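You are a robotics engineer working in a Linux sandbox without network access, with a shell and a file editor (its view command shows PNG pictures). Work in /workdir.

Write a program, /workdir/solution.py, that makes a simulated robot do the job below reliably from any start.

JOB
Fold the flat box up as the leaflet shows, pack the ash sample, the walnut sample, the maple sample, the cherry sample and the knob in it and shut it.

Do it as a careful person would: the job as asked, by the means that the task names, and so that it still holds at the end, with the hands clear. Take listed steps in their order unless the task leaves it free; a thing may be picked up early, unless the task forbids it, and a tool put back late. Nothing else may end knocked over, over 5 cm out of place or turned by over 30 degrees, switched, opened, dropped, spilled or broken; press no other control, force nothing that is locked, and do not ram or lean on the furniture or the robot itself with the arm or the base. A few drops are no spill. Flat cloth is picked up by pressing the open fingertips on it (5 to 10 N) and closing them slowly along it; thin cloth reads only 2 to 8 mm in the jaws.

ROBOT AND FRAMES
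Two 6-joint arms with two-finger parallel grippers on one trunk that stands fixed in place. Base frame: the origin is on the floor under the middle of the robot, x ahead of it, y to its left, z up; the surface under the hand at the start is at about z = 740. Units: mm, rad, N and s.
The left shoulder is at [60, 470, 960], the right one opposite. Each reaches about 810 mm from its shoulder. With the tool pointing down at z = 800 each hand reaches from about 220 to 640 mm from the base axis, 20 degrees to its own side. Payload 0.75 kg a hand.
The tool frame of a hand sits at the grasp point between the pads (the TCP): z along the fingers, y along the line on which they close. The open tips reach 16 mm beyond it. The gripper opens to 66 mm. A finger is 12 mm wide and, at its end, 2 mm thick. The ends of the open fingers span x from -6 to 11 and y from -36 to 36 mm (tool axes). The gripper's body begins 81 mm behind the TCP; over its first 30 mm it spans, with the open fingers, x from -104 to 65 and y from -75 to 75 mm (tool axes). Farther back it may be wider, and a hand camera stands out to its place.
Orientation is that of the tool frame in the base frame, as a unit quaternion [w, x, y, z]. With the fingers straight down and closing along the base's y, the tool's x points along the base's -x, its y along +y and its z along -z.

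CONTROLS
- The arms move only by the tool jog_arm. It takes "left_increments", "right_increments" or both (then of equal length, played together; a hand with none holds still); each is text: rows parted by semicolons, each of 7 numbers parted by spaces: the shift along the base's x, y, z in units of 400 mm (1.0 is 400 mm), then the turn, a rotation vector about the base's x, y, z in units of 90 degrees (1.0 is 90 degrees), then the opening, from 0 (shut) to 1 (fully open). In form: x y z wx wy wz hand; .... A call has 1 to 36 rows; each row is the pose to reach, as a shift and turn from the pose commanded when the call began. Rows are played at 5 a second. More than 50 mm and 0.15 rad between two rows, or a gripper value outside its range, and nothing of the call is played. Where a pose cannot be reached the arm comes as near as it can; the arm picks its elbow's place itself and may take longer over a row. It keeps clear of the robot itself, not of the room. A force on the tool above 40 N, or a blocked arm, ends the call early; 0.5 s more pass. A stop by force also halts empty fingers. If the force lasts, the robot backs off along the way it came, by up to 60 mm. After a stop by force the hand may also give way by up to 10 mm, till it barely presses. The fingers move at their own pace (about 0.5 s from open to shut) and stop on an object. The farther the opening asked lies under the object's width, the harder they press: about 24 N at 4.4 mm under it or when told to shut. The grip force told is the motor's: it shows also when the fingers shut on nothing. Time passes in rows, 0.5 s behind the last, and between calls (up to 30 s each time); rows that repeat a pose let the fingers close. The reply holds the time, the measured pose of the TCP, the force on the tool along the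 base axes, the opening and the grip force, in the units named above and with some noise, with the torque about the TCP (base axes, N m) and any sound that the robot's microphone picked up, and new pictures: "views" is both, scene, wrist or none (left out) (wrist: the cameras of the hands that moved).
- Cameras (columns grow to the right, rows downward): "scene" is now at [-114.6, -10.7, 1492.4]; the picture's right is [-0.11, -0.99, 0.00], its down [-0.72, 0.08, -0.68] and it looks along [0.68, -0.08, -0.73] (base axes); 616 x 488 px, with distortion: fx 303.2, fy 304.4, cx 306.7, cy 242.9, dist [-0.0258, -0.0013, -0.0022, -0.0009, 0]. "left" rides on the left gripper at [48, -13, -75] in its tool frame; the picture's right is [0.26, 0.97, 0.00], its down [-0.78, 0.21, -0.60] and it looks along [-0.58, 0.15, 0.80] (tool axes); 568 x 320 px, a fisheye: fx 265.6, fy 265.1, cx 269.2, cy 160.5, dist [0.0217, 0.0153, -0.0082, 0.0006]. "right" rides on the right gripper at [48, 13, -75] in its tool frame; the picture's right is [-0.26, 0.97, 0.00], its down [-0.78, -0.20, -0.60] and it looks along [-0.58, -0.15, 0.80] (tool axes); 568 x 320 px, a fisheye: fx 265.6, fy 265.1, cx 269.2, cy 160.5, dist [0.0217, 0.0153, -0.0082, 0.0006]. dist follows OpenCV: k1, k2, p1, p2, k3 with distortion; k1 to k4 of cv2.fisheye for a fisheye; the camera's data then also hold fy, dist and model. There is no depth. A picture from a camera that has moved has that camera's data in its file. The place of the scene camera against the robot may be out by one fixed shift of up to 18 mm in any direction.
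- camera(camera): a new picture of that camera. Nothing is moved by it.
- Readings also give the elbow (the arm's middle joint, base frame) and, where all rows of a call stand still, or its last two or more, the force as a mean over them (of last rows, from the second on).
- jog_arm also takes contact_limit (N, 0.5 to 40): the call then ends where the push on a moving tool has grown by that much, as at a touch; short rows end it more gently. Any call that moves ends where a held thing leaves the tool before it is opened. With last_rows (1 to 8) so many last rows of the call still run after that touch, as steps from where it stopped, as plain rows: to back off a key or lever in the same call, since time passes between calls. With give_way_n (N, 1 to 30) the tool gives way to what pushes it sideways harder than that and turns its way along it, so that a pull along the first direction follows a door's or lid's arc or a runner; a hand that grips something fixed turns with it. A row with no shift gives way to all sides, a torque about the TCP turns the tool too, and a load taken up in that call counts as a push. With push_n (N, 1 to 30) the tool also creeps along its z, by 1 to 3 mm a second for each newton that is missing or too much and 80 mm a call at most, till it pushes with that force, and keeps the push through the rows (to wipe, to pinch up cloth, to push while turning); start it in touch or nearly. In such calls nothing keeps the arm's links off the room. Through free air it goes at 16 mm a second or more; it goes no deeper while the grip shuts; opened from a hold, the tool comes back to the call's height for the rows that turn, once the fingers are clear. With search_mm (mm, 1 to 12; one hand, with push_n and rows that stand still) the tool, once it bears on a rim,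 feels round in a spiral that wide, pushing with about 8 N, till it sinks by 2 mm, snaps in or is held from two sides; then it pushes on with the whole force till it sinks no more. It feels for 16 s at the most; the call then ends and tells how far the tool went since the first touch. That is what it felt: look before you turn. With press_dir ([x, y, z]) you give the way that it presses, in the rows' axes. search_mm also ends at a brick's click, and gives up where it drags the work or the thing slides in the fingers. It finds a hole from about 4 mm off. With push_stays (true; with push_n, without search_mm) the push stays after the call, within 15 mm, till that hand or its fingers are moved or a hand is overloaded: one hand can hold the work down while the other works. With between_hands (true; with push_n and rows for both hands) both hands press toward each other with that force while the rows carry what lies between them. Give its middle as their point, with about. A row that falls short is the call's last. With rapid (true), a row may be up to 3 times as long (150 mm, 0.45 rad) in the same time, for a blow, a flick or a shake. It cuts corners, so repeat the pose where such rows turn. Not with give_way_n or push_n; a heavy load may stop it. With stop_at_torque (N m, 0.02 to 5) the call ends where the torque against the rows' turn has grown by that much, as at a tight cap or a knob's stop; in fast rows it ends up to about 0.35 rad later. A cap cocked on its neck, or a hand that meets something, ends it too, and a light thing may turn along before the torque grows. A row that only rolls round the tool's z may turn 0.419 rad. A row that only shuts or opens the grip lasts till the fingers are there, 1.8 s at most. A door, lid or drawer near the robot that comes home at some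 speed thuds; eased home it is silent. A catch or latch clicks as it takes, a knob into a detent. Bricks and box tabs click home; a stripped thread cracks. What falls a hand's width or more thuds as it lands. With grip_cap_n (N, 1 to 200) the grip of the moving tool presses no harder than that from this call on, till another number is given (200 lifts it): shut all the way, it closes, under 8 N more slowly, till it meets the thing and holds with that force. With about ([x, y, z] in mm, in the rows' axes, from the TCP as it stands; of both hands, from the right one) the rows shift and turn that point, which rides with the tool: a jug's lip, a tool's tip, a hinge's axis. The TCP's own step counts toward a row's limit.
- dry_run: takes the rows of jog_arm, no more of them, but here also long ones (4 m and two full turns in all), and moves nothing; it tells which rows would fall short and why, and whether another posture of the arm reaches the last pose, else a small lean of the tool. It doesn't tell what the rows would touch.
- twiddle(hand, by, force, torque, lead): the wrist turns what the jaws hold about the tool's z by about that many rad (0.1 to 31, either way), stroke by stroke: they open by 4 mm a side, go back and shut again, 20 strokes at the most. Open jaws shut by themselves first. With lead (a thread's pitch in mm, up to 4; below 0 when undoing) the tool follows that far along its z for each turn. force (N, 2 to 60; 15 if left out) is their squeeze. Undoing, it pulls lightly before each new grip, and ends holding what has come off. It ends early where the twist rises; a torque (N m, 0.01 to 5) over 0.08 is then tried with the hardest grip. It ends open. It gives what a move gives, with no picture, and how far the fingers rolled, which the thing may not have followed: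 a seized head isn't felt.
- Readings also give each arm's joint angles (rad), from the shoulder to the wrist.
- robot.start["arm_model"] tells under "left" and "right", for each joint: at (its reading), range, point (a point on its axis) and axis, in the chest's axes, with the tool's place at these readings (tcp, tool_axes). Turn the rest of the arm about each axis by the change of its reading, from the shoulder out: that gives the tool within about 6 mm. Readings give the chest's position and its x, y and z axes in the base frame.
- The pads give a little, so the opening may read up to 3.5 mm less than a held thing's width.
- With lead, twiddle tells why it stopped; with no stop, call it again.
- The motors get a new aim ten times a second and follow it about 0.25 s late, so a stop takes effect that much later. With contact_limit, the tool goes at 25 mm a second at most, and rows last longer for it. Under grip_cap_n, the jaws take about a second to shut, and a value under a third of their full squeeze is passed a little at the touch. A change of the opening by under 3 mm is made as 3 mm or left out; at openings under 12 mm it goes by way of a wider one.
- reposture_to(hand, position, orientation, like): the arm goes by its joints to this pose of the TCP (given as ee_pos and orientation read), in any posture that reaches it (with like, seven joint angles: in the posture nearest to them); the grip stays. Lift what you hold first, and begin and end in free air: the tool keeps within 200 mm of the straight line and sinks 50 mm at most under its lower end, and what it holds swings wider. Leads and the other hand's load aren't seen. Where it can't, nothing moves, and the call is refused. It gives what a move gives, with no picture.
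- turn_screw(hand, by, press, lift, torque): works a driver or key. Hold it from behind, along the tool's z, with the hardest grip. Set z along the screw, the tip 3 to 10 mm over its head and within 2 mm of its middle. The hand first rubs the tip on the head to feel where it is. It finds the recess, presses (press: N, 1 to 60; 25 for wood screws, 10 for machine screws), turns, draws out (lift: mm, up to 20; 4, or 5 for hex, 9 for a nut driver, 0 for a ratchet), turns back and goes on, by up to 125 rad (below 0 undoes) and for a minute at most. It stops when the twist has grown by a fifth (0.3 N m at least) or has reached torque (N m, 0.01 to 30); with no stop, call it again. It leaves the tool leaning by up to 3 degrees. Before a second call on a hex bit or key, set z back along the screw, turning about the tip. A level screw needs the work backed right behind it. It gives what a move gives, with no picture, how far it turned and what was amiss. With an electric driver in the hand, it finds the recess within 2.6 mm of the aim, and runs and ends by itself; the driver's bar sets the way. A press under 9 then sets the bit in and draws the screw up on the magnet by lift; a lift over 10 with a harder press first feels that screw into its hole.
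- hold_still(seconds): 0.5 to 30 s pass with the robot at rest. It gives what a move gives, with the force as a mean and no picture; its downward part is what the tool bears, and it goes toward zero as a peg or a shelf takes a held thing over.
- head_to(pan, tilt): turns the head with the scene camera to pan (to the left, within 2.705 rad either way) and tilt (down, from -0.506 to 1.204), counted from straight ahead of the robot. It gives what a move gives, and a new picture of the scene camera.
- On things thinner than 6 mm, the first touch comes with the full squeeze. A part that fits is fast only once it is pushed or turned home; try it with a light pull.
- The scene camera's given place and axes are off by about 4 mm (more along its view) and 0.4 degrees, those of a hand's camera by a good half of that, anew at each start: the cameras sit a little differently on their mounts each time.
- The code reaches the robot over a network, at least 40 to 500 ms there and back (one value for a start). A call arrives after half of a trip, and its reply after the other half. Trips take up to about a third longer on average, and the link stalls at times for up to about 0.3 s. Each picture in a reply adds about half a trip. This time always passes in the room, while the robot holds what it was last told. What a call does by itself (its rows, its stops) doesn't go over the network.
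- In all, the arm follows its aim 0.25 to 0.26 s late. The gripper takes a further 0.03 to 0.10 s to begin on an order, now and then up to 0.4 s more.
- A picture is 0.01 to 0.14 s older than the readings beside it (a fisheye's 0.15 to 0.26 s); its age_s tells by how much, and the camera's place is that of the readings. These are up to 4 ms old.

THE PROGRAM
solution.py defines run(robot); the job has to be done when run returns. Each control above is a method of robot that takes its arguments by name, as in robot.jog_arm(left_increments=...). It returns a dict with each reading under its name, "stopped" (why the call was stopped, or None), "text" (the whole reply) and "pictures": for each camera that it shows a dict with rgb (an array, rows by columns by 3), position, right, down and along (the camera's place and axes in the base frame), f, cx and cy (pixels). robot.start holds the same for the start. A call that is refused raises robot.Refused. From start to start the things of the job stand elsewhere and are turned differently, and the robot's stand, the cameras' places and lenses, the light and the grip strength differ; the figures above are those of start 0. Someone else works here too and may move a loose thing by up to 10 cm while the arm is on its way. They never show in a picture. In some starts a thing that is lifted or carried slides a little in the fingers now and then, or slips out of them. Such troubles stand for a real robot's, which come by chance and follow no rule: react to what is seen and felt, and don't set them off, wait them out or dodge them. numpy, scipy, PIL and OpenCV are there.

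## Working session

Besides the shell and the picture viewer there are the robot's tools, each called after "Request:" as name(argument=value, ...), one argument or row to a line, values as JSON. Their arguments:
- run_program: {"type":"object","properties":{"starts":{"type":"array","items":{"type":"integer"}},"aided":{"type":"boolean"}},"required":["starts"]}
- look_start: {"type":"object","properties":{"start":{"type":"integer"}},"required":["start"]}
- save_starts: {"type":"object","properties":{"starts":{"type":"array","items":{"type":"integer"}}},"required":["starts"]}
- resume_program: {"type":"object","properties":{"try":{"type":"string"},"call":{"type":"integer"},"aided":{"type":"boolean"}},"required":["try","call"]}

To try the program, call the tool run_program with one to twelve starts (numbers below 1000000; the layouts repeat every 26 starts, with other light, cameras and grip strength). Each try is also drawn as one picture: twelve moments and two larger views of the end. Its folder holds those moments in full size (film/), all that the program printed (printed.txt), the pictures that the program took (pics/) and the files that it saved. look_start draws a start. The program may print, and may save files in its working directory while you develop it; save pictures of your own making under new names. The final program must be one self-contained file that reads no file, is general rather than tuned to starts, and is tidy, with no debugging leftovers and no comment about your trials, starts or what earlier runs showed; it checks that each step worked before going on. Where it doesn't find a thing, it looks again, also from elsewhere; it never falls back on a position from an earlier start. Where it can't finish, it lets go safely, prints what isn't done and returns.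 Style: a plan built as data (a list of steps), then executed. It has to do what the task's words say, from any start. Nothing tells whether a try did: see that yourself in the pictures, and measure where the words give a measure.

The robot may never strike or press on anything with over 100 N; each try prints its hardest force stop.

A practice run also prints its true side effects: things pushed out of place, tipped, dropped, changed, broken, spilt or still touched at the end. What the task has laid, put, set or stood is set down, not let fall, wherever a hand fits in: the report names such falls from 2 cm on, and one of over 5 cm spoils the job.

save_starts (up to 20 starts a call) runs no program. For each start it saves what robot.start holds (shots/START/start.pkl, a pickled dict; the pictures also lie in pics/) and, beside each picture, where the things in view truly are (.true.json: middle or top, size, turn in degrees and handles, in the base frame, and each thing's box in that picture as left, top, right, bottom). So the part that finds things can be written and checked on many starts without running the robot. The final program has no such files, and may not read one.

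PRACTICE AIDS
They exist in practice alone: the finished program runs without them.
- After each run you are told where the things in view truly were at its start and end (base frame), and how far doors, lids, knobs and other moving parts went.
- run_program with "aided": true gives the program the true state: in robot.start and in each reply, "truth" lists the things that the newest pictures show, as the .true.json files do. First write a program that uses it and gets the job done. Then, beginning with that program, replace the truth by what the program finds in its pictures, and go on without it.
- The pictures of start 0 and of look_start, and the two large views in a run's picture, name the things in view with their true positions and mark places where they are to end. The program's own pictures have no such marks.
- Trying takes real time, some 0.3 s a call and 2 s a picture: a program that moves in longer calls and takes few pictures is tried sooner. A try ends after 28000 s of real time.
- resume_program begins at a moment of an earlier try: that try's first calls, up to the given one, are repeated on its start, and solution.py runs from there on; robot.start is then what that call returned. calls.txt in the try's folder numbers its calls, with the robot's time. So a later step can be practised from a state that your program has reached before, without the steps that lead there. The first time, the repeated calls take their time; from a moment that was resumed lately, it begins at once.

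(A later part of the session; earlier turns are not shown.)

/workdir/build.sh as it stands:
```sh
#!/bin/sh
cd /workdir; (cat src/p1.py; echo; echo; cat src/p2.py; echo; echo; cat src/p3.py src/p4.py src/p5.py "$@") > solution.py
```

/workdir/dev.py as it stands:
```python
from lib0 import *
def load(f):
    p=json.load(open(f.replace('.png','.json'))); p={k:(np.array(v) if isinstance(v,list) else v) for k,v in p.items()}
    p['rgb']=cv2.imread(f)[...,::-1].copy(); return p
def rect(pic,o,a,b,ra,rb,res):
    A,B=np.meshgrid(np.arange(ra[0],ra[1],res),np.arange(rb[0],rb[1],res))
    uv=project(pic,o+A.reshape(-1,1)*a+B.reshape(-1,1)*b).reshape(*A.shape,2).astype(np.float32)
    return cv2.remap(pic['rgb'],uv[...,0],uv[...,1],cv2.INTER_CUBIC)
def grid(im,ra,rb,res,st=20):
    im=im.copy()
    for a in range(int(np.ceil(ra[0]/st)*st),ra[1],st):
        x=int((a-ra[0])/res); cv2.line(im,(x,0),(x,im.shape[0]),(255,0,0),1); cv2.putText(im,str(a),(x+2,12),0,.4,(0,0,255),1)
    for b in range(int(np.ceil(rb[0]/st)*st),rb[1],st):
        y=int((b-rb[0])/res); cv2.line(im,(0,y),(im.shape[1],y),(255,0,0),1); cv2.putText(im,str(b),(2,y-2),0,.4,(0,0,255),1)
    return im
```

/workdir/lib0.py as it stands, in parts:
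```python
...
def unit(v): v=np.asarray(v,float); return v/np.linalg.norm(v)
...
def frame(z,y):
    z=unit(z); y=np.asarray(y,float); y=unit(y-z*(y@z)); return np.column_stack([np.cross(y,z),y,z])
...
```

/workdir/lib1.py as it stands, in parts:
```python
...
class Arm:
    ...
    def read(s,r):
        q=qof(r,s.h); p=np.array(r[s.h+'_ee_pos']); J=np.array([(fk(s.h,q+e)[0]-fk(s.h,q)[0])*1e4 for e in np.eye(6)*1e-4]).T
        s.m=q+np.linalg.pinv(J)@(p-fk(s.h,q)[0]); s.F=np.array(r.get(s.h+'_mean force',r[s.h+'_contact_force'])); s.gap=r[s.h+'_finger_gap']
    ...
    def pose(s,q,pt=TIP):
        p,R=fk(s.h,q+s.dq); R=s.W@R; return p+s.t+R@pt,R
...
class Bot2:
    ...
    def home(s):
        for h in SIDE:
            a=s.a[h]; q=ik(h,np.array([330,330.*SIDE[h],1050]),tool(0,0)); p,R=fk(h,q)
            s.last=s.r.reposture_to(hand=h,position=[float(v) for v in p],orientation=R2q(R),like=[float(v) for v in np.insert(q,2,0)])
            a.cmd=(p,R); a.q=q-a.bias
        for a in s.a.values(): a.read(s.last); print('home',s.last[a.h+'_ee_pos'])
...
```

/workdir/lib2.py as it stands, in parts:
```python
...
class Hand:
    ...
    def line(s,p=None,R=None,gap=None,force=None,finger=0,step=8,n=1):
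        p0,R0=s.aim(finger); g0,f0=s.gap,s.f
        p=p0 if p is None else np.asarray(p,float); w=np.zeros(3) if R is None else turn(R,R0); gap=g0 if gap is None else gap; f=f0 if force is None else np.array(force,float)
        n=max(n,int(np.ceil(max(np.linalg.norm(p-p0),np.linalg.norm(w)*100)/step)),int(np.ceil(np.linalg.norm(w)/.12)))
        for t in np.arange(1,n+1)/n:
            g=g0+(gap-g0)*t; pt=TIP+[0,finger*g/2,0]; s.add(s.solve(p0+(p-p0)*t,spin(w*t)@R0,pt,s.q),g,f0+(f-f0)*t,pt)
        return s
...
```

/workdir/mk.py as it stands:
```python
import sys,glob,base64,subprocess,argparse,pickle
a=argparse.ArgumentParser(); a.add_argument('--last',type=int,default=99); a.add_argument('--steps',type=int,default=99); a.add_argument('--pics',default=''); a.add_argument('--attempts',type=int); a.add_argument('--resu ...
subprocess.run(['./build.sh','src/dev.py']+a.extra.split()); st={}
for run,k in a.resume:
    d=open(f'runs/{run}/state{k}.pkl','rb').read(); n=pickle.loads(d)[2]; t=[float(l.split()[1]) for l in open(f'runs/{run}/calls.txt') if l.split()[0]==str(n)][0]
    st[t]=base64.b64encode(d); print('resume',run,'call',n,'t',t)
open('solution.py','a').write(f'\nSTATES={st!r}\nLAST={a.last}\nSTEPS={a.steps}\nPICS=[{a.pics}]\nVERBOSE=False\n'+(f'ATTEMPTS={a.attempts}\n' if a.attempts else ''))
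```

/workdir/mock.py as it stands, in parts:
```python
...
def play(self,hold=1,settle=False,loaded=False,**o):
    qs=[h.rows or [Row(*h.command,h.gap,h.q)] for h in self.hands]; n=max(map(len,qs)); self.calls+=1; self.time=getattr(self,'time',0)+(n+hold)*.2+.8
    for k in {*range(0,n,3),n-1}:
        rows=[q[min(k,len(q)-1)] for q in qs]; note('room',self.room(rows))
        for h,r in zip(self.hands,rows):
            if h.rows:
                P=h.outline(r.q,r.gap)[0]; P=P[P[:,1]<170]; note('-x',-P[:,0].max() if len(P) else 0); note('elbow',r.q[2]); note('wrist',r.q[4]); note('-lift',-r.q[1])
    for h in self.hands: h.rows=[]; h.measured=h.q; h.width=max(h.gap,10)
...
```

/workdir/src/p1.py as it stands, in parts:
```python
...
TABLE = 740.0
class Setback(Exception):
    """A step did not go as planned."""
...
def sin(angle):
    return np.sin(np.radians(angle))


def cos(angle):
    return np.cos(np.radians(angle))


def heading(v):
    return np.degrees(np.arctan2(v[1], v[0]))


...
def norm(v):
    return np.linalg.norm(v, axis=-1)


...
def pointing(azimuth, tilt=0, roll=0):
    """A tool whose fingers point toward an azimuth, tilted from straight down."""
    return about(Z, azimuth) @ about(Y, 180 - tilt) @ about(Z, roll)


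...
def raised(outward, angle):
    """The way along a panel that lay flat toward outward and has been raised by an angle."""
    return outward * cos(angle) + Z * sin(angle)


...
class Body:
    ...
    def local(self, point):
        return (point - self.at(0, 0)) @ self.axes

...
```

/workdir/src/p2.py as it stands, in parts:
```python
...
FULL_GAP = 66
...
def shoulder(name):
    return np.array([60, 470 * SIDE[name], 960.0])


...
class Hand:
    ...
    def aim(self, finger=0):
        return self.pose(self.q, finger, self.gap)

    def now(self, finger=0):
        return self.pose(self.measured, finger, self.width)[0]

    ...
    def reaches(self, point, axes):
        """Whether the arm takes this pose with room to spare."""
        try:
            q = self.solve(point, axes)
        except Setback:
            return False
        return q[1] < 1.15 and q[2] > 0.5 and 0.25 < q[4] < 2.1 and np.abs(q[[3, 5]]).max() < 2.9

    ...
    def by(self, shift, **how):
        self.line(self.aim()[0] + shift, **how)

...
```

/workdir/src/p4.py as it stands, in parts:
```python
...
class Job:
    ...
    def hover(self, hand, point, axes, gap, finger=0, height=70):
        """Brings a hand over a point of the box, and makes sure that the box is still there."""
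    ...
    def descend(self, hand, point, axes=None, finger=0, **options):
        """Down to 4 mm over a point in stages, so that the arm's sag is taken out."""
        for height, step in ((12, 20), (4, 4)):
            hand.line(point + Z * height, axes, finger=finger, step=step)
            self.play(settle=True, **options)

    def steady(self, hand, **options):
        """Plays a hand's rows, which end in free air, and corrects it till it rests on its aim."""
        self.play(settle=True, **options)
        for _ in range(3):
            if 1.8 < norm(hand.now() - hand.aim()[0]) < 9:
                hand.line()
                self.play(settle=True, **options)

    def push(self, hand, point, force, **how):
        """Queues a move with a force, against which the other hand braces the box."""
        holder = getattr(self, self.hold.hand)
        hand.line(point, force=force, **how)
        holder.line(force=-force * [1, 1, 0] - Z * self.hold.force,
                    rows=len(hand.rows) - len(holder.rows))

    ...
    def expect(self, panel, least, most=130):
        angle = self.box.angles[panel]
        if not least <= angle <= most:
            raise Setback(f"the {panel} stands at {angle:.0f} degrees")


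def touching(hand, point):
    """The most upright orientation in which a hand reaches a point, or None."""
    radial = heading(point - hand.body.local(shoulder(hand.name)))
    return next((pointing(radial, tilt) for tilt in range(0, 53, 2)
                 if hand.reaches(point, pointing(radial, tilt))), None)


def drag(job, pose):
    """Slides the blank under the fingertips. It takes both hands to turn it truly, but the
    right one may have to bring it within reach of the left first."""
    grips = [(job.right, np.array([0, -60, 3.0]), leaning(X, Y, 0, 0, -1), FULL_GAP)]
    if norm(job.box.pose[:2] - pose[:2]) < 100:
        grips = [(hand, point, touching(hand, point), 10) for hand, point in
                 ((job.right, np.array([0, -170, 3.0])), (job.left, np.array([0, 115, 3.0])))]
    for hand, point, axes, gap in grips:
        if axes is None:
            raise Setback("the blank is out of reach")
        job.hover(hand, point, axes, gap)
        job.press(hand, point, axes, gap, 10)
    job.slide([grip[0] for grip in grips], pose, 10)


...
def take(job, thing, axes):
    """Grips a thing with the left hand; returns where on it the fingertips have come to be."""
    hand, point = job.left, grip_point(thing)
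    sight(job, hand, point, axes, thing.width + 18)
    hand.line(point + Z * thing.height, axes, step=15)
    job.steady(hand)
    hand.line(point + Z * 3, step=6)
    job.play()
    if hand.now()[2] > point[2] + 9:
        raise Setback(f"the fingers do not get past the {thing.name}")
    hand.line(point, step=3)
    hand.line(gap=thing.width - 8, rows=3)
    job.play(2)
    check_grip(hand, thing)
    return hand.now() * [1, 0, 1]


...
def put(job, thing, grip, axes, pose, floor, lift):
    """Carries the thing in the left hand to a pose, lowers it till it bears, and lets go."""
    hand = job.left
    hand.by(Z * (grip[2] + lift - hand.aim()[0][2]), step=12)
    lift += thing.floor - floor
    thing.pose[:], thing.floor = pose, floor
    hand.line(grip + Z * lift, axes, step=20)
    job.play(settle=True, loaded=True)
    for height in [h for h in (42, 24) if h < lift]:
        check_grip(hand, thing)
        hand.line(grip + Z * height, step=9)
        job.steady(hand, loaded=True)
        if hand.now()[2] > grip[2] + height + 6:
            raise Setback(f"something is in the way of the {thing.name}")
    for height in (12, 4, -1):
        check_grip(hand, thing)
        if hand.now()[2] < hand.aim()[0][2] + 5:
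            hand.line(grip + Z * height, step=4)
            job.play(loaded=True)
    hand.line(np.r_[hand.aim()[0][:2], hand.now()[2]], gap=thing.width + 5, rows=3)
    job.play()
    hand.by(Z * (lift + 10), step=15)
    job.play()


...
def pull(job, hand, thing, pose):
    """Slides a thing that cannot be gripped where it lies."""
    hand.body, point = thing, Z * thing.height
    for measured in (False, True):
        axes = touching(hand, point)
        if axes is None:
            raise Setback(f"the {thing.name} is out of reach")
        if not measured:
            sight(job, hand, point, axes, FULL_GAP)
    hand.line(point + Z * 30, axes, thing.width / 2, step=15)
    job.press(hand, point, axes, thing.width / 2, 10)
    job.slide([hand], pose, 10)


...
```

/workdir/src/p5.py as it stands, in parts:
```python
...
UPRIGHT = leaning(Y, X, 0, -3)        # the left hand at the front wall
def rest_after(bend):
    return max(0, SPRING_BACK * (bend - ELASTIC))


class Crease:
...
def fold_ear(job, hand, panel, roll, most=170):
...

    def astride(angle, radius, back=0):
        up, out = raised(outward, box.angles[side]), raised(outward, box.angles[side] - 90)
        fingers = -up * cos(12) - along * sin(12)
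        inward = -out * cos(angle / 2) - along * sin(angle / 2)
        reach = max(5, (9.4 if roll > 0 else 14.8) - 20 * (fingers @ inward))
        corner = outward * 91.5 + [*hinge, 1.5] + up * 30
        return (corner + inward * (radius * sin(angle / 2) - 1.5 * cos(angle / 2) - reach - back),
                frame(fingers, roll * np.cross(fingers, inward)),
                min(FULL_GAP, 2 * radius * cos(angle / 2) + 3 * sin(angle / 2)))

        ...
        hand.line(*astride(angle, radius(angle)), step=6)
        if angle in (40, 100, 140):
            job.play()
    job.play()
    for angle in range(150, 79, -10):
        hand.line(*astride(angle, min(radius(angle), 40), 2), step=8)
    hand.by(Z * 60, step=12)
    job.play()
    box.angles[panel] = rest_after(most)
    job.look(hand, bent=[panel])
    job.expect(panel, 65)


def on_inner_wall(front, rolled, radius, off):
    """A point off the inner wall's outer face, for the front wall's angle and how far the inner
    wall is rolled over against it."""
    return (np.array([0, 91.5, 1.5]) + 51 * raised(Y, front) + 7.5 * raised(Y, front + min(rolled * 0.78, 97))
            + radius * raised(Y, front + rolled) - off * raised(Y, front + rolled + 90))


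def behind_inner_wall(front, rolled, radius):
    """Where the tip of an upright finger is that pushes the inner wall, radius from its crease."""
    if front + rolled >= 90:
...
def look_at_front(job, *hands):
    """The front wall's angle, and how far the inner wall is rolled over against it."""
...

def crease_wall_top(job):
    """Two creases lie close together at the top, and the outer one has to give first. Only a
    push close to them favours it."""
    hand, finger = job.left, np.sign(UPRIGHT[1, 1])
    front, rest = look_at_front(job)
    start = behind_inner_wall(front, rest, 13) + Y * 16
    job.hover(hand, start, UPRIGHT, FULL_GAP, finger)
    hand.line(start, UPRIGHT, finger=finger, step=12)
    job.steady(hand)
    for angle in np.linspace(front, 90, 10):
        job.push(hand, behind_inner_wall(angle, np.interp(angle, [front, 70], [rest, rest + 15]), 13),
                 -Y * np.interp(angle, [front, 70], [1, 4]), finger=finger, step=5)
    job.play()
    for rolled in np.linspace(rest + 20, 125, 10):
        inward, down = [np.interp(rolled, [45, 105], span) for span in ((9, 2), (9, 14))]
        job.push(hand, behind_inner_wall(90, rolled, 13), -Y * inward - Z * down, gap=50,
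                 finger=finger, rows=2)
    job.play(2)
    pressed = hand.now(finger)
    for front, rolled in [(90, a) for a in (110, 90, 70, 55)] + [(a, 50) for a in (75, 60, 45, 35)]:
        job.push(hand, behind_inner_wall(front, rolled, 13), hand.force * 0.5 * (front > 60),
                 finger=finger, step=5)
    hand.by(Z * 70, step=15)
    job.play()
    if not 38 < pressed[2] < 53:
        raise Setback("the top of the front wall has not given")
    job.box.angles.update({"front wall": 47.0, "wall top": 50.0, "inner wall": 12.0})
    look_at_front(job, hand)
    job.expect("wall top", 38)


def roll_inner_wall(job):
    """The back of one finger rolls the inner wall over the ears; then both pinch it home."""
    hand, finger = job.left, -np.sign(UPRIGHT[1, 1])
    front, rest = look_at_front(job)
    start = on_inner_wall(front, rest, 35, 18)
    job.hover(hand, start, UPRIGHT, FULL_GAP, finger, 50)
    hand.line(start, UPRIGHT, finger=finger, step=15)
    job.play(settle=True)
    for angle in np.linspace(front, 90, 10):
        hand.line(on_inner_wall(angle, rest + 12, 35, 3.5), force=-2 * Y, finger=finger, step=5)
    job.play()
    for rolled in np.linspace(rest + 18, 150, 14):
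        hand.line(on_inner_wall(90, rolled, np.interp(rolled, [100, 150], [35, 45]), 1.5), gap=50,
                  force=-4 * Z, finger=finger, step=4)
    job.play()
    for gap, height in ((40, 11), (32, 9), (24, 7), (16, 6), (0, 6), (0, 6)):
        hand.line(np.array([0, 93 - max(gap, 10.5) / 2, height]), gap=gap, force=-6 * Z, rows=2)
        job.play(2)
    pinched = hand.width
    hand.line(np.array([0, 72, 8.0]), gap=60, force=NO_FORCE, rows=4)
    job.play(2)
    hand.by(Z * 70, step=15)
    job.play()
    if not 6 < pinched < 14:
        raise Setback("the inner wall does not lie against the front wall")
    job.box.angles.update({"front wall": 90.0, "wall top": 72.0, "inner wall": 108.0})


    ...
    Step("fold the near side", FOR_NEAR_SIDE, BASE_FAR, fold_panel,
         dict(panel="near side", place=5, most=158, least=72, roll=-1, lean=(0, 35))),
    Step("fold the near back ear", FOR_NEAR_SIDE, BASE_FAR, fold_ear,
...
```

```bash
cd /workdir && rm -rf /tmp/src_051 && cp -r src /tmp/src_051 && python3 - <<'EOF'
import re
p4=open('src/p4.py').read(); p5=open('src/p5.py').read()
def sub(s,a,b):
    assert s.count(a)==1,(s.count(a),a); return s.replace(a,b)
def cut(s,a,b,new):
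    i=s.index(a); j=s.index(b,i); return s[:i]+new+s[j:]
p4=cut(p4,'    def steady(','    def push(','')
p4=sub(p4,'''    hand.line(point + Z * thing.height, axes, step=15)
    job.steady(hand)
''','''    for height in (thing.height + 14, thing.height):
        hand.line(point + Z * height, axes, step=12)
        job.play(settle=True)
''')
p4=sub(p4,'job.steady(hand, loaded=True)','job.play(settle=True, loaded=True)')
p4=cut(p4,'def touching(','def drag(','''def touching(hand, *points):
    """The most upright orientation in which a hand reaches some points, or None."""
    radial = heading(points[0] - hand.body.local(shoulder(hand.name)))
    return next((pointing(radial, tilt) for tilt in range(0, 53, 2)
                 if all(hand.reaches(point, pointing(radial, tilt)) for point in points)), None)


''')
p4=sub(p4,'''        axes = touching(hand, point)
        if axes is None:
            raise Setback(f"the {thing.name} is out''','''        axes = touching(hand, point, point + thing.local(np.r_[pose[:2], TABLE]))
        if axes is None:
            raise Setback(f"the {thing.name} is out''')
p5=cut(p5,'    def astride(','    box.angles[panel] = rest_after(most)','''    def astride(angle, back=0):
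        """One finger near the ear's end, the other as far along the side as the gap allows."""
        up, out = raised(outward, box.angles[side]), raised(outward, box.angles[side] - 90)
        span = min(50, np.sqrt(63 ** 2 - (48 * sin(angle)) ** 2) - 48 * cos(angle))
        on_ear = along * (48 * cos(angle) + 1.5 * sin(angle)) + out * (1.5 * cos(angle) - 48 * sin(angle))
        on_side = out * 1.5 - along * span
        chord = unit(on_ear - on_side)
        inward = along * (chord @ out) - out * (chord @ along)
        fingers = -up * cos(12) - along * sin(12)
        reach = max(5, (9.4 if roll > 0 else 14.8) - 20 * (fingers @ inward))
        corner = outward * 91.5 + [*hinge, 1.5] + up * 28
        return (corner + (on_ear + on_side) / 2 - inward * (reach + back),
                frame(fingers, roll * np.cross(fingers, inward)), min(FULL_GAP, norm(on_ear - on_side)))

    job.hover(hand, *astride(-45, 10))
    hand.line(*astride(-45, 10), step=12)
    job.play(settle=True)
    for angle in (-35, *range(-20, 141, 10), most - 10, most, most):
        hand.line(*astride(angle), step=6)
        if angle in (40, 80, 140):
            job.play()
            if norm(hand.now() - hand.aim()[0]) > 13:
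                raise Setback(f"the {panel} has caught on something")
    job.play()
    for angle in range(150, 79, -10):
        hand.line(*astride(angle, 2), step=8)
    if "front" in panel:                # the side is left upright for the inner wall to pass
        hand.by(-outward * 16, step=4)
        hand.line(rows=2)
        hand.by(outward * 14, step=5)
    hand.by(Z * 60, step=12)
    job.play()
''')
p5=cut(p5,'def crease_wall_top(','    for gap, height in ((40, 11)','''def crease_wall_top(job):
    """Two creases lie close together at the top, and the outer one has to give first. Only a
    push close to them favours it."""
    hand, finger = job.left, np.sign(UPRIGHT[1, 1])
    front, rest = look_at_front(job)
    start = behind_inner_wall(front, rest, 10) + Y * 16
    job.hover(hand, start, UPRIGHT, FULL_GAP, finger)
    job.descend(hand, start - Z * 4, UPRIGHT, finger)
    for angle in np.linspace(front, 88, 10):
        job.push(hand, behind_inner_wall(angle, np.interp(angle, [front, 70], [rest, rest + 15]), 10),
                 -Y * np.interp(angle, [front, 70], [1, 3.5]), finger=finger, step=5)
    job.play()
    for rolled in np.linspace(rest + 20, 125, 10):
        inward, down = [np.interp(rolled, [45, 90], span) for span in ((7, 0), (10, 13))]
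        job.push(hand, behind_inner_wall(90, rolled, 10), -Y * inward - Z * down, gap=50,
                 finger=finger, rows=2)
    job.play(2)
    pressed = heading((hand.now(finger) - on_inner_wall(90, 80, 0, 0))[1:]) % 360 - 90
    job.box.angles.update({"front wall": 48.0, "wall top": 0.36 * pressed, "inner wall": 0.18 * pressed})
    for front, rolled in [(90, a) for a in (110, 90, 70, 55)] + [(a, 50) for a in (75, 60, 45, 35)]:
        job.push(hand, behind_inner_wall(front, rolled, 13), hand.force * 0.5 * (front > 60),
                 finger=finger, step=5)
    hand.by(Z * 70, step=15)
    job.play()
    job.expect("wall top", 33)


def roll_inner_wall(job):
    """The back of one finger rolls the inner wall over the ears; then both pinch it home. The
    finger has to bear down on it, since only friction pulls the front wall upright."""
    hand, finger = job.left, -np.sign(UPRIGHT[1, 1])
    front, rest = look_at_front(job)
    start = on_inner_wall(front, rest, 28, 18)
    job.hover(hand, start, UPRIGHT, FULL_GAP, finger, 50)
    hand.line(start, UPRIGHT, finger=finger, step=15)
    job.play(settle=True)
    for angle, rolled, down in np.linspace((front, rest + 10, 1), (89, max(110, rest + 25), 5), 10):
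        hand.line(on_inner_wall(angle, rolled, 28, 2.5), force=-1.5 * Y - down * Z, finger=finger, step=5)
    job.play()
    if hand.now()[1] < hand.aim()[0][1] - 18:
        raise Setback("the finger has slid off the inner wall")
    for rolled, radius in np.linspace((rolled, 28), (150, 45), 9)[1:]:
        hand.line(on_inner_wall(90, rolled, radius, 1.5), gap=np.interp(rolled, [130, 150], [FULL_GAP, 50]),
                  force=-4 * Z, finger=finger, step=4)
    job.play()
''')
p5=sub(p5,'panel="near side", place=5, most=158','panel="near side", place=5, most=160')
open('src/p4.py','w').write(p4); open('src/p5.py','w').write(p5)
EOF
./build.sh && (timeout 500 python3 mock.py fold 0 0 0 2>&1 | tail -25 | cut -c1-150)
```

```text
fold the near side     237 swing-box=41.9(near side) swing-z=44.9 swing-thing=109.06(0) room=25.94 -x=-556.07 elbow=0.94 wrist=0.44 -lift=-1.08
fold the near back ear 261 swing-box=42.13(near side) swing-z=91.97 swing-thing=287.98(0) room=26.72 -x=-450.55 elbow=1.62 wrist=0.54 -lift=-0.55
fold the far side      344 swing-box=28.12(near side) swing-z=45.21 swing-thing=109.33(0) room=24.62 -x=-584.66 elbow=0.9 wrist=0.54 -lift=-1.08
fold the far back ear  370 swing-box=36.7(far side) swing-z=88.77 swing-thing=318.82(0) room=37.01 -x=-612.78 elbow=1.23 wrist=0.85 -lift=-0.81
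fold the far front ear 429 swing-box=39.86(far back ear) swing-z=69.79 swing-thing=94.96(0) room=60.3 -x=-653.34 elbow=0.74 wrist=0.54 -lift=-1.04
fold the near front ea 454 swing-box=41.08(near side) swing-z=89.13 swing-thing=96.76(0) room=51.26 -x=-530.11 elbow=1.31 wrist=0.53 -lift=-0.66
raise the front wall   503 swing-box=17.7(near front ear) swing-z=44.9 swing-thing=26.9(0) room=61.8 -x=-518.5 elbow=1.3 wrist=0.57 -lift=-0.85
crease the top of the  525 swing-box=32.08(near tab) swing-z=122.4 swing-thing=104.4(0) room=33.4 -x=-518.5 elbow=1.31 wrist=0.57 -lift=-0.85
roll the inner wall ov 551 swing-box=28.35(far tab) swing-z=123.46 swing-thing=105.46(0) room=45.41 -x=-519.22 elbow=1.4 wrist=0.89 -lift=-0.76
lock the tabs          562 swing-box=22.31(inner wall) swing-z=77.1 swing-thing=98.44(0) room=53.54 -x=-520.93 elbow=1.39 wrist=1.05 -lift=-0.67
fold the far wing      643 swing-box=40.08(wall top) swing-z=45.21 swing-thing=95.46(0) room=22.66 -x=-608.13 elbow=0.81 wrist=0.56 -lift=-1.08
fold the near wing     715 swing-box=31.09(far wing) swing-z=44.9 swing-thing=112.56(0) room=17.45 -x=-569.94 elbow=0.89 wrist=0.4 -lift=-1.12
fold the flap          783 swing-box=41.9(flap) swing-z=44.9 swing-thing=112.5(0) room=46.34 -x=-533.12 elbow=0.89 wrist=0.59 -lift=-1.12
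lift the lid           823 swing-box=20.26(flap) swing-z=60.24 swing-thing=80.14(0) room=52.3 -x=-519.55 elbow=0.93 wrist=0.61 -lift=-0.99
raise the back wall    844 swing-box=67.82(flap) swing-z=59.86 swing-thing=518.95(0) room=24.62 -x=-490.82 elbow=1.37 wrist=0.71 -lift=-0.66
pack the ash sample    880 swing-box=35.85(near wing) swing-z=77.0 swing-thing=59.0(0) room=224.56 -x=-493.87 elbow=1.32 wrist=0.67 -lift=-0.79
pack the walnut sample 910 swing-box=51.35(near side) swing-z=77.0 swing-thing=55.0(1) room=224.56 -x=-538.21 elbow=0.89 wrist=0.81 -lift=-1.0
pack the maple sample  940 swing-box=53.14(far side) swing-z=77.0 swing-thing=55.0(1) room=235.34 -x=-572.99 elbow=0.78 wrist=0.83 -lift=-1.07
pack the cherry sample 970 swing-box=46.79(wall top) swing-z=77.0 swing-thing=59.0(0) room=304.55 -x=-535.81 elbow=1.29 wrist=0.54 -lift=-0.81
pack the knob          999 swing-box=48.65(wall top) swing-z=82.0 swing-thing=60.0(1) room=298.95 -x=-572.06 elbow=1.28 wrist=1.0 -lift=-0.8
shut the lid           1059 swing-box=-1.34(flap) swing-z=91.41 swing-thing=70.41(0) room=61.16 -x=-524.89 elbow=0.83 wrist=0.65 -lift=-1.08
```

```bash
cd /workdir
python3 mk.py --attempts 2
```

```text
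(no output)
```

Request:
run_program(
  starts=[12,18,4,1,2,6],
  aided=true,
)

```text
start 12: the program ran to its end; ended at 794 s after 418 calls; force stops 0; side effects: none; picture: runs/052_start12/film.png
truly, at the start (base frame, mm): flat box middle [429.0, -241.0, 741.0], turned -172.0 degrees; ash sample middle [332.0, 71.0, 749.0], turned -96.0 degrees; flat box inside top [430.0, -243.0, 743.0], turned -172.0 degrees; walnut sample middle [492.0, 65.0, 749.0], turned -83.0 degrees; maple sample middle [575.0, -30.0, 749.0], turned -90.0 degrees; cherry sample middle [443.0, 161.0, 749.0], turned -76.0 degrees; knob middle [601.0, 134.0, 754.0], turned -80.0 degrees; flat box right front ear middle [297.0, -142.0, 741.0], turned to -0.0 degrees (shut 90.0, open 0.0); flat box front wall middle [413.0, -125.0, 741.0], turned to -0.0 degrees (shut 90.0, open 0.0); flat box wall top middle [409.0, -97.0, 741.0], turned to -0.0 degrees (shut 90.0, open 0.0); flat box right side middle [313.0, -258.0, 741.0], turned to 0.0 degrees (shut 90.0, open 0.0); flat box inner wall middle [405.0, -69.0, 741.0], turned to -0.0 degrees (shut 90.0, open 0.0); flat box left front ear middle [529.0, -109.0, 741.0], turned to -0.0 degrees (shut 90.0, open 0.0); flat box right back ear middle [330.0, -373.0, 741.0], turned to 0.0 degrees (shut 90.0, open 0.0); flat box left side middle [545.0, -225.0, 741.0], turned to 0.0 degrees (shut 90.0, open 0.0); flat box back wall middle [446.0, -357.0, 741.0], turned to -0.0 degrees (shut 90.0, open 0.0)
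truly, at the end (base frame, mm): flat box middle [409.0, 40.0, 742.0], turned -180.0 degrees; ash sample middle [322.0, 306.0, 749.0], turned -180.0 degrees; flat box inside top [409.0, 39.0, 743.0], turned -180.0 degrees; walnut sample middle [464.0, 307.0, 749.0], turned -180.0 degrees; maple sample middle [608.0, 307.0, 749.0], turned -180.0 degrees; cherry sample middle [393.0, 307.0, 749.0], turned -179.0 degrees; knob middle [536.0, 309.0, 754.0], turned -138.0 degrees; flat box lid flap middle [412.0, -296.0, 742.0], turned to 0.0 degrees (shut 90.0, open 0.0); flat box inner wall middle [408.0, 212.0, 754.0], turned to 18.3 degrees (shut 90.0, open 0.0); flat box right lid wing middle [304.0, -193.0, 742.0], turned to 0.1 degrees (shut 90.0, open 0.0); flat box lid middle [411.0, -189.0, 741.0], turned to -0.0 degrees (shut 90.0, open 0.0); flat box wall top middle [408.0, 187.0, 742.0], turned to 8.0 degrees (shut 90.0, open 0.0); flat box right front ear middle [345.0, 127.0, 768.0], turned to 91.5 degrees (shut 90.0, open 0.0); flat box front wall middle [408.0, 158.0, 742.0], turned to 0.0 degrees (shut 90.0, open 0.0); flat box left front ear middle [471.0, 129.0, 767.0], turned to 90.8 degrees (shut 90.0, open 0.0); flat box left lid wing middle [518.0, -191.0, 742.0], turned to 0.1 degrees (shut 90.0, open 0.0)
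truly, parts that move: flat box right front ear turns from 90 (shut) to 0 (open) degrees: -0 at the start, -65.6 to 172 on the way, 91.5 at the end; flat box front wall turns from 90 (shut) to 0 (open) degrees: -0 at the start, -0.1 to 3 on the way, 0 at the end; flat box wall top turns from 90 (shut) to 0 (open) degrees: -0 at the start, -0 to 22.5 on the way, 8 at the end; flat box right side turns from 90 (shut) to 0 (open) degrees: 0 at the start, 0 to 157.4 on the way, 87.3 at the end; flat box inner wall turns from 90 (shut) to 0 (open) degrees: -0 at the start, -0 to 43.1 on the way, 18.3 at the end; flat box left front ear turns from 90 (shut) to 0 (open) degrees: -0 at the start, -74.9 to 172 on the way, 90.8 at the end; flat box right back ear turns from 90 (shut) to 0 (open) degrees: 0 at the start, -65.5 to 171.9 on the way, 90.5 at the end; flat box left side turns from 90 (shut) to 0 (open) degrees: 0 at the start, 0 to 160.1 on the way, 89.3 at the end
raise the front wall: the finger has not got under the card
raise the front wall: the finger does not meet the edge of the card
FAILED 8 raise the front wall call 418 t 793.6 cpu 5 fw=0 wt=8 iw=18 fs=89

start 18: the program ran to its end; ended at 275 s after 135 calls; force stops 0; side effects: none; picture: runs/052_start18/film.png
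truly, at the start (base frame, mm): flat box middle [454.0, -186.0, 741.0], turned 146.0 degrees; ash sample middle [361.0, 77.0, 749.0], turned -79.0 degrees; flat box inside top [453.0, -188.0, 743.0], turned 146.0 degrees; walnut sample middle [504.0, 67.0, 749.0], turned -102.0 degrees; maple sample middle [622.0, 73.0, 749.0], turned -79.0 degrees; cherry sample middle [453.0, 178.0, 749.0], turned -112.0 degrees; knob middle [599.0, 180.0, 754.0], turned -113.0 degrees; flat box right side middle [357.0, -120.0, 741.0], turned to 0.0 degrees (shut 90.0, open 0.0); flat box right back ear middle [291.0, -217.0, 741.0], turned to 0.0 degrees (shut 90.0, open 0.0); flat box back wall middle [388.0, -283.0, 741.0], turned to -0.0 degrees (shut 90.0, open 0.0); flat box right front ear middle [423.0, -23.0, 741.0], turned to -0.0 degrees (shut 90.0, open 0.0); flat box front wall middle [519.0, -89.0, 741.0], turned to -0.0 degrees (shut 90.0, open 0.0); flat box left side middle [550.0, -252.0, 741.0], turned to 0.0 degrees (shut 90.0, open 0.0); flat box wall top middle [536.0, -65.0, 741.0], turned to -0.0 degrees (shut 90.0, open 0.0); flat box right lid wing middle [234.0, -318.0, 741.0], turned to 0.0 degrees (shut 90.0, open 0.0); flat box left back ear middle [485.0, -349.0, 741.0], turned to 0.0 degrees (shut 90.0, open 0.0)
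truly, at the end (base frame, mm): flat box middle [454.0, -186.0, 741.0], turned 146.0 degrees; ash sample middle [397.0, 307.0, 749.0], turned -179.0 degrees; flat box inside top [453.0, -188.0, 743.0], turned 146.0 degrees; walnut sample middle [468.0, 305.0, 749.0], turned -180.0 degrees; maple sample middle [622.0, 73.0, 749.0], turned -79.0 degrees; cherry sample middle [324.0, 308.0, 749.0], turned -179.0 degrees; knob middle [540.0, 306.0, 754.0], turned -176.0 degrees; flat box lid middle [325.0, -376.0, 741.0], turned to -0.0 degrees (shut 90.0, open 0.0); flat box back wall middle [388.0, -283.0, 741.0], turned to -0.0 degrees (shut 90.0, open 0.0); flat box right lid wing middle [234.0, -318.0, 741.0], turned to 0.0 degrees (shut 90.0, open 0.0); flat box right back ear middle [291.0, -217.0, 741.0], turned to 0.0 degrees (shut 90.0, open 0.0); flat box left lid wing middle [411.0, -439.0, 741.0], turned to 0.0 degrees (shut 90.0, open 0.0); flat box lid flap middle [264.0, -465.0, 741.0], turned to 0.0 degrees (shut 90.0, open 0.0); flat box left back ear middle [485.0, -349.0, 741.0], turned to 0.0 degrees (shut 90.0, open 0.0); flat box right side middle [357.0, -120.0, 741.0], turned to 0.0 degrees (shut 90.0, open 0.0); flat box left side middle [550.0, -252.0, 741.0], turned to 0.0 degrees (shut 90.0, open 0.0)
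truly, parts that move: flat box right side turns from 90 (shut) to 0 (open) degrees: 0 at the start, 0 to 0 on the way, 0 at the end; flat box right back ear turns from 90 (shut) to 0 (open) degrees: 0 at the start, 0 to 0 on the way, 0 at the end; flat box back wall turns from 90 (shut) to 0 (open) degrees: -0 at the start, -0 to -0 on the way, -0 at the end; flat box right front ear turns from 90 (shut) to 0 (open) degrees: -0 at the start, -0 to -0 on the way, -0 at the end; flat box front wall turns from 90 (shut) to 0 (open) degrees: -0 at the start, -0 to -0 on the way, -0 at the end; flat box left side turns from 90 (shut) to 0 (open) degrees: 0 at the start, 0 to 0 on the way, 0 at the end; flat box wall top turns from 90 (shut) to 0 (open) degrees: -0 at the start, -0 to -0 on the way, -0 at the end; flat box right lid wing turns from 90 (shut) to 0 (open) degrees: 0 at the start, 0 to 0 on the way, 0 at the end
clear a place to fold: the maple sample is out of reach
clear a place to fold: the maple sample is out of reach
FAILED 1 clear a place to fold call 135 t 274.4 cpu 15

start 4: the program ran to its end; ended at 901 s after 414 calls; force stops 1, the hardest at 40 N; side effects: none; picture: runs/052_start4/film.png
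truly, at the start (base frame, mm): flat box middle [370.0, -217.0, 741.0], turned -169.0 degrees; ash sample middle [303.0, 40.0, 749.0], turned -65.0 degrees; flat box inside top [370.0, -219.0, 743.0], turned -169.0 degrees; walnut sample middle [502.0, 39.0, 749.0], turned -88.0 degrees; maple sample middle [534.0, -44.0, 749.0], turned -77.0 degrees; cherry sample middle [352.0, 131.0, 749.0], turned -88.0 degrees; knob middle [544.0, 158.0, 754.0], turned -87.0 degrees; flat box front wall middle [347.0, -102.0, 741.0], turned to -0.0 degrees (shut 90.0, open 0.0); flat box wall top middle [341.0, -74.0, 741.0], turned to -0.0 degrees (shut 90.0, open 0.0); flat box right front ear middle [232.0, -125.0, 741.0], turned to -0.0 degrees (shut 90.0, open 0.0); flat box right side middle [255.0, -240.0, 741.0], turned to 0.0 degrees (shut 90.0, open 0.0); flat box inner wall middle [336.0, -46.0, 741.0], turned to -0.0 degrees (shut 90.0, open 0.0); flat box left front ear middle [462.0, -79.0, 741.0], turned to -0.0 degrees (shut 90.0, open 0.0); flat box left side middle [485.0, -194.0, 741.0], turned to 0.0 degrees (shut 90.0, open 0.0); flat box back wall middle [393.0, -332.0, 741.0], turned to -0.0 degrees (shut 90.0, open 0.0); flat box right back ear middle [278.0, -355.0, 741.0], turned to 0.0 degrees (shut 90.0, open 0.0)
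truly, at the end (base frame, mm): flat box middle [419.0, 41.0, 742.0], turned -178.0 degrees; ash sample middle [396.0, 311.0, 749.0], turned 1.0 degrees; flat box inside top [419.0, 39.0, 743.0], turned -178.0 degrees; walnut sample middle [540.0, 314.0, 749.0], turned -179.0 degrees; maple sample middle [613.0, 312.0, 749.0], turned -180.0 degrees; cherry sample middle [324.0, 310.0, 749.0], turned -179.0 degrees; knob middle [467.0, 310.0, 754.0], turned -145.0 degrees; flat box lid flap middle [428.0, -296.0, 742.0], turned to 0.1 degrees (shut 90.0, open 0.0); flat box right lid wing middle [318.0, -195.0, 742.0], turned to 0.1 degrees (shut 90.0, open 0.0); flat box wall top middle [415.0, 164.0, 785.0], turned to 45.8 degrees (shut 90.0, open 0.0); flat box inner wall middle [416.0, 140.0, 798.0], turned to 58.5 degrees (shut 90.0, open 0.0); flat box lid middle [425.0, -189.0, 741.0], turned to 0.0 degrees (shut 90.0, open 0.0); flat box right front ear middle [354.0, 127.0, 767.0], turned to 89.9 degrees (shut 90.0, open 0.0); flat box front wall middle [416.0, 148.0, 762.0], turned to 51.3 degrees (shut 90.0, open 0.0); flat box left front ear middle [479.0, 130.0, 768.0], turned to 90.5 degrees (shut 90.0, open 0.0); flat box left lid wing middle [532.0, -189.0, 742.0], turned to 0.1 degrees (shut 90.0, open 0.0)
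truly, parts that move: flat box front wall turns from 90 (shut) to 0 (open) degrees: -0 at the start, -0 to 90.6 on the way, 51.3 at the end; flat box wall top turns from 90 (shut) to 0 (open) degrees: -0 at the start, -0 to 97.7 on the way, 45.8 at the end; flat box right front ear turns from 90 (shut) to 0 (open) degrees: -0 at the start, -71.5 to 170.2 on the way, 89.9 at the end; flat box right side turns from 90 (shut) to 0 (open) degrees: 0 at the start, 0 to 159 on the way, 89.8 at the end; flat box inner wall turns from 90 (shut) to 0 (open) degrees: -0 at the start, -0 to 105.1 on the way, 58.5 at the end; flat box left front ear turns from 90 (shut) to 0 (open) degrees: -0 at the start, -77.3 to 172 on the way, 90.5 at the end; flat box left side turns from 90 (shut) to 0 (open) degrees: 0 at the start, 0 to 160.8 on the way, 88.6 at the end; flat box back wall turns from 90 (shut) to 0 (open) degrees: -0 at the start, -0.5 to -0 on the way, -0 at the end
roll the inner wall over the ears: the inner wall does not lie against the front wall
roll the inner wall over the ears: stopped in row 11 (left hand): the force on the tool passed its limit at 40 N (the readings are from after the stop
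FAILED 10 roll the inner wall over the ears call 414 t 900.6 cpu 5 fw=51 wt=46 iw=58 fs=89

start 1: the program ran to its end; ended at 941 s after 405 calls; force stops 0; side effects: none; picture: runs/052_start1/film.png
truly, at the start (base frame, mm): flat box middle [387.0, -221.0, 741.0], turned 170.0 degrees; ash sample middle [346.0, 66.0, 749.0], turned -91.0 degrees; flat box inside top [387.0, -223.0, 743.0], turned 170.0 degrees; walnut sample middle [445.0, 63.0, 749.0], turned -68.0 degrees; maple sample middle [600.0, 85.0, 749.0], turned -103.0 degrees; cherry sample middle [393.0, 185.0, 749.0], turned -124.0 degrees; knob middle [558.0, 172.0, 754.0], turned -58.0 degrees; flat box right front ear middle [292.0, -86.0, 741.0], turned to -0.0 degrees (shut 90.0, open 0.0); flat box right side middle [272.0, -201.0, 741.0], turned to 0.0 degrees (shut 90.0, open 0.0); flat box front wall middle [407.0, -106.0, 741.0], turned to -0.0 degrees (shut 90.0, open 0.0); flat box wall top middle [412.0, -77.0, 741.0], turned to -0.0 degrees (shut 90.0, open 0.0); flat box inner wall middle [417.0, -49.0, 741.0], turned to -0.0 degrees (shut 90.0, open 0.0); flat box right back ear middle [252.0, -316.0, 741.0], turned to 0.0 degrees (shut 90.0, open 0.0); flat box back wall middle [367.0, -337.0, 741.0], turned to -0.0 degrees (shut 90.0, open 0.0); flat box left front ear middle [523.0, -126.0, 741.0], turned to -0.0 degrees (shut 90.0, open 0.0); flat box left side middle [503.0, -241.0, 741.0], turned to 0.0 degrees (shut 90.0, open 0.0)
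truly, at the end (base frame, mm): flat box middle [398.0, 39.0, 742.0], turned -177.0 degrees; ash sample middle [391.0, 307.0, 749.0], turned -180.0 degrees; flat box inside top [398.0, 37.0, 743.0], turned -177.0 degrees; walnut sample middle [462.0, 307.0, 749.0], turned -180.0 degrees; maple sample middle [608.0, 306.0, 749.0], turned -180.0 degrees; cherry sample middle [319.0, 308.0, 749.0], turned -180.0 degrees; knob middle [533.0, 306.0, 754.0], turned -117.0 degrees; flat box lid flap middle [412.0, -297.0, 742.0], turned to 0.0 degrees (shut 90.0, open 0.0); flat box wall top middle [392.0, 162.0, 785.0], turned to 41.5 degrees (shut 90.0, open 0.0); flat box right lid wing middle [301.0, -198.0, 742.0], turned to 0.0 degrees (shut 90.0, open 0.0); flat box inner wall middle [393.0, 140.0, 802.0], turned to 54.8 degrees (shut 90.0, open 0.0); flat box lid middle [408.0, -190.0, 741.0], turned to 0.0 degrees (shut 90.0, open 0.0); flat box front wall middle [393.0, 146.0, 762.0], turned to 51.6 degrees (shut 90.0, open 0.0); flat box right front ear middle [332.0, 123.0, 767.0], turned to 91.7 degrees (shut 90.0, open 0.0); flat box left front ear middle [456.0, 128.0, 767.0], turned to 93.8 degrees (shut 90.0, open 0.0); flat box left lid wing middle [515.0, -189.0, 742.0], turned to 0.0 degrees (shut 90.0, open 0.0)
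truly, parts that move: flat box right front ear turns from 90 (shut) to 0 (open) degrees: -0 at the start, -68.9 to 169.9 on the way, 91.7 at the end; flat box right side turns from 90 (shut) to 0 (open) degrees: 0 at the start, 0 to 158.1 on the way, 90.1 at the end; flat box front wall turns from 90 (shut) to 0 (open) degrees: -0 at the start, -0 to 90.6 on the way, 51.6 at the end; flat box wall top turns from 90 (shut) to 0 (open) degrees: -0 at the start, -0 to 98.4 on the way, 41.5 at the end; flat box inner wall turns from 90 (shut) to 0 (open) degrees: -0 at the start, -0 to 100 on the way, 54.8 at the end; flat box right back ear turns from 90 (shut) to 0 (open) degrees: 0 at the start, -68.8 to 172 on the way, 88.3 at the end; flat box back wall turns from 90 (shut) to 0 (open) degrees: -0 at the start, -0 to 0.3 on the way, -0 at the end; flat box left front ear turns from 90 (shut) to 0 (open) degrees: -0 at the start, -75.3 to 172 on the way, 93.8 at the end
roll the inner wall over the ears: the inner wall does not lie against the front wall
roll the inner wall over the ears: the inner wall does not lie against the front wall
FAILED 10 roll the inner wall over the ears call 405 t 940.4 cpu 5 wt=42 iw=55 nbe=88 ffe=94 fs=90

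start 2: the program ran to its end; ended at 1359 s after 678 calls; force stops 0; side effects: none; picture: runs/052_start2/film.png
truly, at the start (base frame, mm): flat box middle [428.0, -236.0, 741.0], turned -174.0 degrees; ash sample middle [310.0, 25.0, 749.0], turned -95.0 degrees; flat box inside top [428.0, -238.0, 743.0], turned -174.0 degrees; walnut sample middle [407.0, 33.0, 749.0], turned -83.0 degrees; maple sample middle [550.0, 11.0, 749.0], turned -78.0 degrees; cherry sample middle [403.0, 141.0, 749.0], turned -96.0 degrees; knob middle [543.0, 102.0, 754.0], turned -83.0 degrees; flat box right side middle [311.0, -249.0, 741.0], turned to 0.0 degrees (shut 90.0, open 0.0); flat box front wall middle [415.0, -120.0, 741.0], turned to -0.0 degrees (shut 90.0, open 0.0); flat box right front ear middle [299.0, -132.0, 741.0], turned to -0.0 degrees (shut 90.0, open 0.0); flat box wall top middle [412.0, -91.0, 741.0], turned to -0.0 degrees (shut 90.0, open 0.0); flat box inner wall middle [410.0, -63.0, 741.0], turned to -0.0 degrees (shut 90.0, open 0.0); flat box back wall middle [440.0, -353.0, 741.0], turned to -0.0 degrees (shut 90.0, open 0.0); flat box right back ear middle [324.0, -365.0, 741.0], turned to 0.0 degrees (shut 90.0, open 0.0); flat box left side middle [544.0, -224.0, 741.0], turned to 0.0 degrees (shut 90.0, open 0.0); flat box left front ear middle [532.0, -107.0, 741.0], turned to -0.0 degrees (shut 90.0, open 0.0)
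truly, at the end (base frame, mm): flat box middle [414.0, 124.0, 741.0], turned -179.0 degrees; ash sample middle [372.0, 82.0, 752.0], turned -178.0 degrees; flat box inside top [414.0, 123.0, 743.0], turned -179.0 degrees; walnut sample middle [458.0, 82.0, 752.0], turned -179.0 degrees; maple sample middle [371.0, 161.0, 752.0], turned -179.0 degrees; cherry sample middle [456.0, 161.0, 752.0], turned -177.0 degrees; knob middle [417.0, 122.0, 757.0], turned -116.0 degrees; flat box wall top middle [412.0, 213.0, 793.0], turned to 85.7 degrees (shut 90.0, open 0.0); flat box front wall middle [412.0, 216.0, 767.0], turned to 89.5 degrees (shut 90.0, open 0.0); flat box inner wall middle [412.0, 209.0, 768.0], turned to 93.5 degrees (shut 90.0, open 0.0); flat box lid flap middle [420.0, -142.0, 890.0], turned to 76.1 degrees (shut 90.0, open 0.0); flat box right side middle [322.0, 122.0, 767.0], turned to 89.7 degrees (shut 90.0, open 0.0); flat box right lid wing middle [333.0, -74.0, 837.0], turned to 95.2 degrees (shut 90.0, open 0.0); flat box lid middle [419.0, -81.0, 819.0], turned to 5.4 degrees (shut 90.0, open 0.0); flat box left side middle [506.0, 127.0, 767.0], turned to 89.1 degrees (shut 90.0, open 0.0); flat box left lid wing middle [506.0, -69.0, 837.0], turned to 88.8 degrees (shut 90.0, open 0.0)
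truly, parts that move: flat box right side turns from 90 (shut) to 0 (open) degrees: 0 at the start, 0 to 158.5 on the way, 89.7 at the end; flat box front wall turns from 90 (shut) to 0 (open) degrees: -0 at the start, -0 to 90.5 on the way, 89.5 at the end; flat box right front ear turns from 90 (shut) to 0 (open) degrees: -0 at the start, -69.9 to 169.9 on the way, 89.6 at the end; flat box wall top turns from 90 (shut) to 0 (open) degrees: -0 at the start, -0 to 97.8 on the way, 85.7 at the end; flat box inner wall turns from 90 (shut) to 0 (open) degrees: -0 at the start, -0 to 109.7 on the way, 93.5 at the end; flat box back wall turns from 90 (shut) to 0 (open) degrees: -0 at the start, -0.1 to 31.7 on the way, 31 at the end; flat box right back ear turns from 90 (shut) to 0 (open) degrees: 0 at the start, -69.8 to 172 on the way, 91.1 at the end; flat box left side turns from 90 (shut) to 0 (open) degrees: 0 at the start, 0 to 159.3 on the way, 89.1 at the end
shut the lid: the left hand does not bear on the box
shut the lid: the left hand does not bear on the box
FAILED 22 shut the lid call 678 t 1358.4 cpu 1

start 6: the program ran to its end; ended at 275 s after 141 calls; force stops 0; side effects: none; picture: runs/052_start6/film.png
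truly, at the start (base frame, mm): flat box middle [463.0, -248.0, 741.0], turned 175.0 degrees; ash sample middle [326.0, 55.0, 749.0], turned -123.0 degrees; flat box inside top [463.0, -249.0, 743.0], turned 175.0 degrees; walnut sample middle [449.0, 28.0, 749.0], turned -87.0 degrees; maple sample middle [595.0, 63.0, 749.0], turned -57.0 degrees; cherry sample middle [360.0, 154.0, 749.0], turned -115.0 degrees; knob middle [524.0, 143.0, 754.0], turned -57.0 degrees; flat box right front ear middle [358.0, -120.0, 741.0], turned to -0.0 degrees (shut 90.0, open 0.0); flat box inner wall middle [480.0, -74.0, 741.0], turned to -0.0 degrees (shut 90.0, open 0.0); flat box right side middle [346.0, -236.0, 741.0], turned to 0.0 degrees (shut 90.0, open 0.0); flat box wall top middle [477.0, -102.0, 741.0], turned to -0.0 degrees (shut 90.0, open 0.0); flat box front wall middle [474.0, -131.0, 741.0], turned to -0.0 degrees (shut 90.0, open 0.0); flat box right back ear middle [335.0, -353.0, 741.0], turned to 0.0 degrees (shut 90.0, open 0.0); flat box left front ear middle [591.0, -142.0, 741.0], turned to -0.0 degrees (shut 90.0, open 0.0)
truly, at the end (base frame, mm): flat box middle [463.0, -248.0, 741.0], turned 175.0 degrees; ash sample middle [394.0, 306.0, 749.0], turned -180.0 degrees; flat box inside top [463.0, -249.0, 743.0], turned 175.0 degrees; walnut sample middle [540.0, 304.0, 749.0], turned 180.0 degrees; maple sample middle [598.0, 61.0, 749.0], turned -57.0 degrees; cherry sample middle [323.0, 306.0, 749.0], turned 180.0 degrees; knob middle [468.0, 302.0, 754.0], turned -113.0 degrees; flat box right back ear middle [335.0, -353.0, 741.0], turned to 0.0 degrees (shut 90.0, open 0.0); flat box right side middle [346.0, -236.0, 741.0],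 turned to 0.0 degrees (shut 90.0, open 0.0); flat box back wall middle [452.0, -364.0, 741.0], turned to -0.0 degrees (shut 90.0, open 0.0); flat box right lid wing middle [334.0, -469.0, 741.0], turned to 0.0 degrees (shut 90.0, open 0.0); flat box lid middle [441.0, -476.0, 741.0], turned to 0.0 degrees (shut 90.0, open 0.0); flat box right front ear middle [358.0, -120.0, 741.0], turned to -0.0 degrees (shut 90.0, open 0.0); flat box left back ear middle [568.0, -375.0, 741.0], turned to 0.0 degrees (shut 90.0, open 0.0); flat box front wall middle [474.0, -131.0, 741.0], turned to -0.0 degrees (shut 90.0, open 0.0); flat box left side middle [580.0, -259.0, 741.0], turned to 0.0 degrees (shut 90.0, open 0.0)
truly, parts that move: flat box right front ear turns from 90 (shut) to 0 (open) degrees: -0 at the start, -0 to -0 on the way, -0 at the end; flat box inner wall turns from 90 (shut) to 0 (open) degrees: -0 at the start, -0 to -0 on the way, -0 at the end; flat box right side turns from 90 (shut) to 0 (open) degrees: 0 at the start, 0 to 0 on the way, 0 at the end; flat box wall top turns from 90 (shut) to 0 (open) degrees: -0 at the start, -0 to -0 on the way, -0 at the end; flat box front wall turns from 90 (shut) to 0 (open) degrees: -0 at the start, -0 to -0 on the way, -0 at the end; flat box right back ear turns from 90 (shut) to 0 (open) degrees: 0 at the start, 0 to 0 on the way, 0 at the end; flat box left front ear turns from 90 (shut) to 0 (open) degrees: -0 at the start, -0 to -0 on the way, -0 at the end; flat box back wall turns from 90 (shut) to 0 (open) degrees: -0 at the start, -0 to -0 on the way, -0 at the end
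clear a place to fold: the fingers do not get past the maple sample
clear a place to fold: the fingers do not get past the maple sample
FAILED 1 clear a place to fold call 141 t 275.4 cpu 14
```

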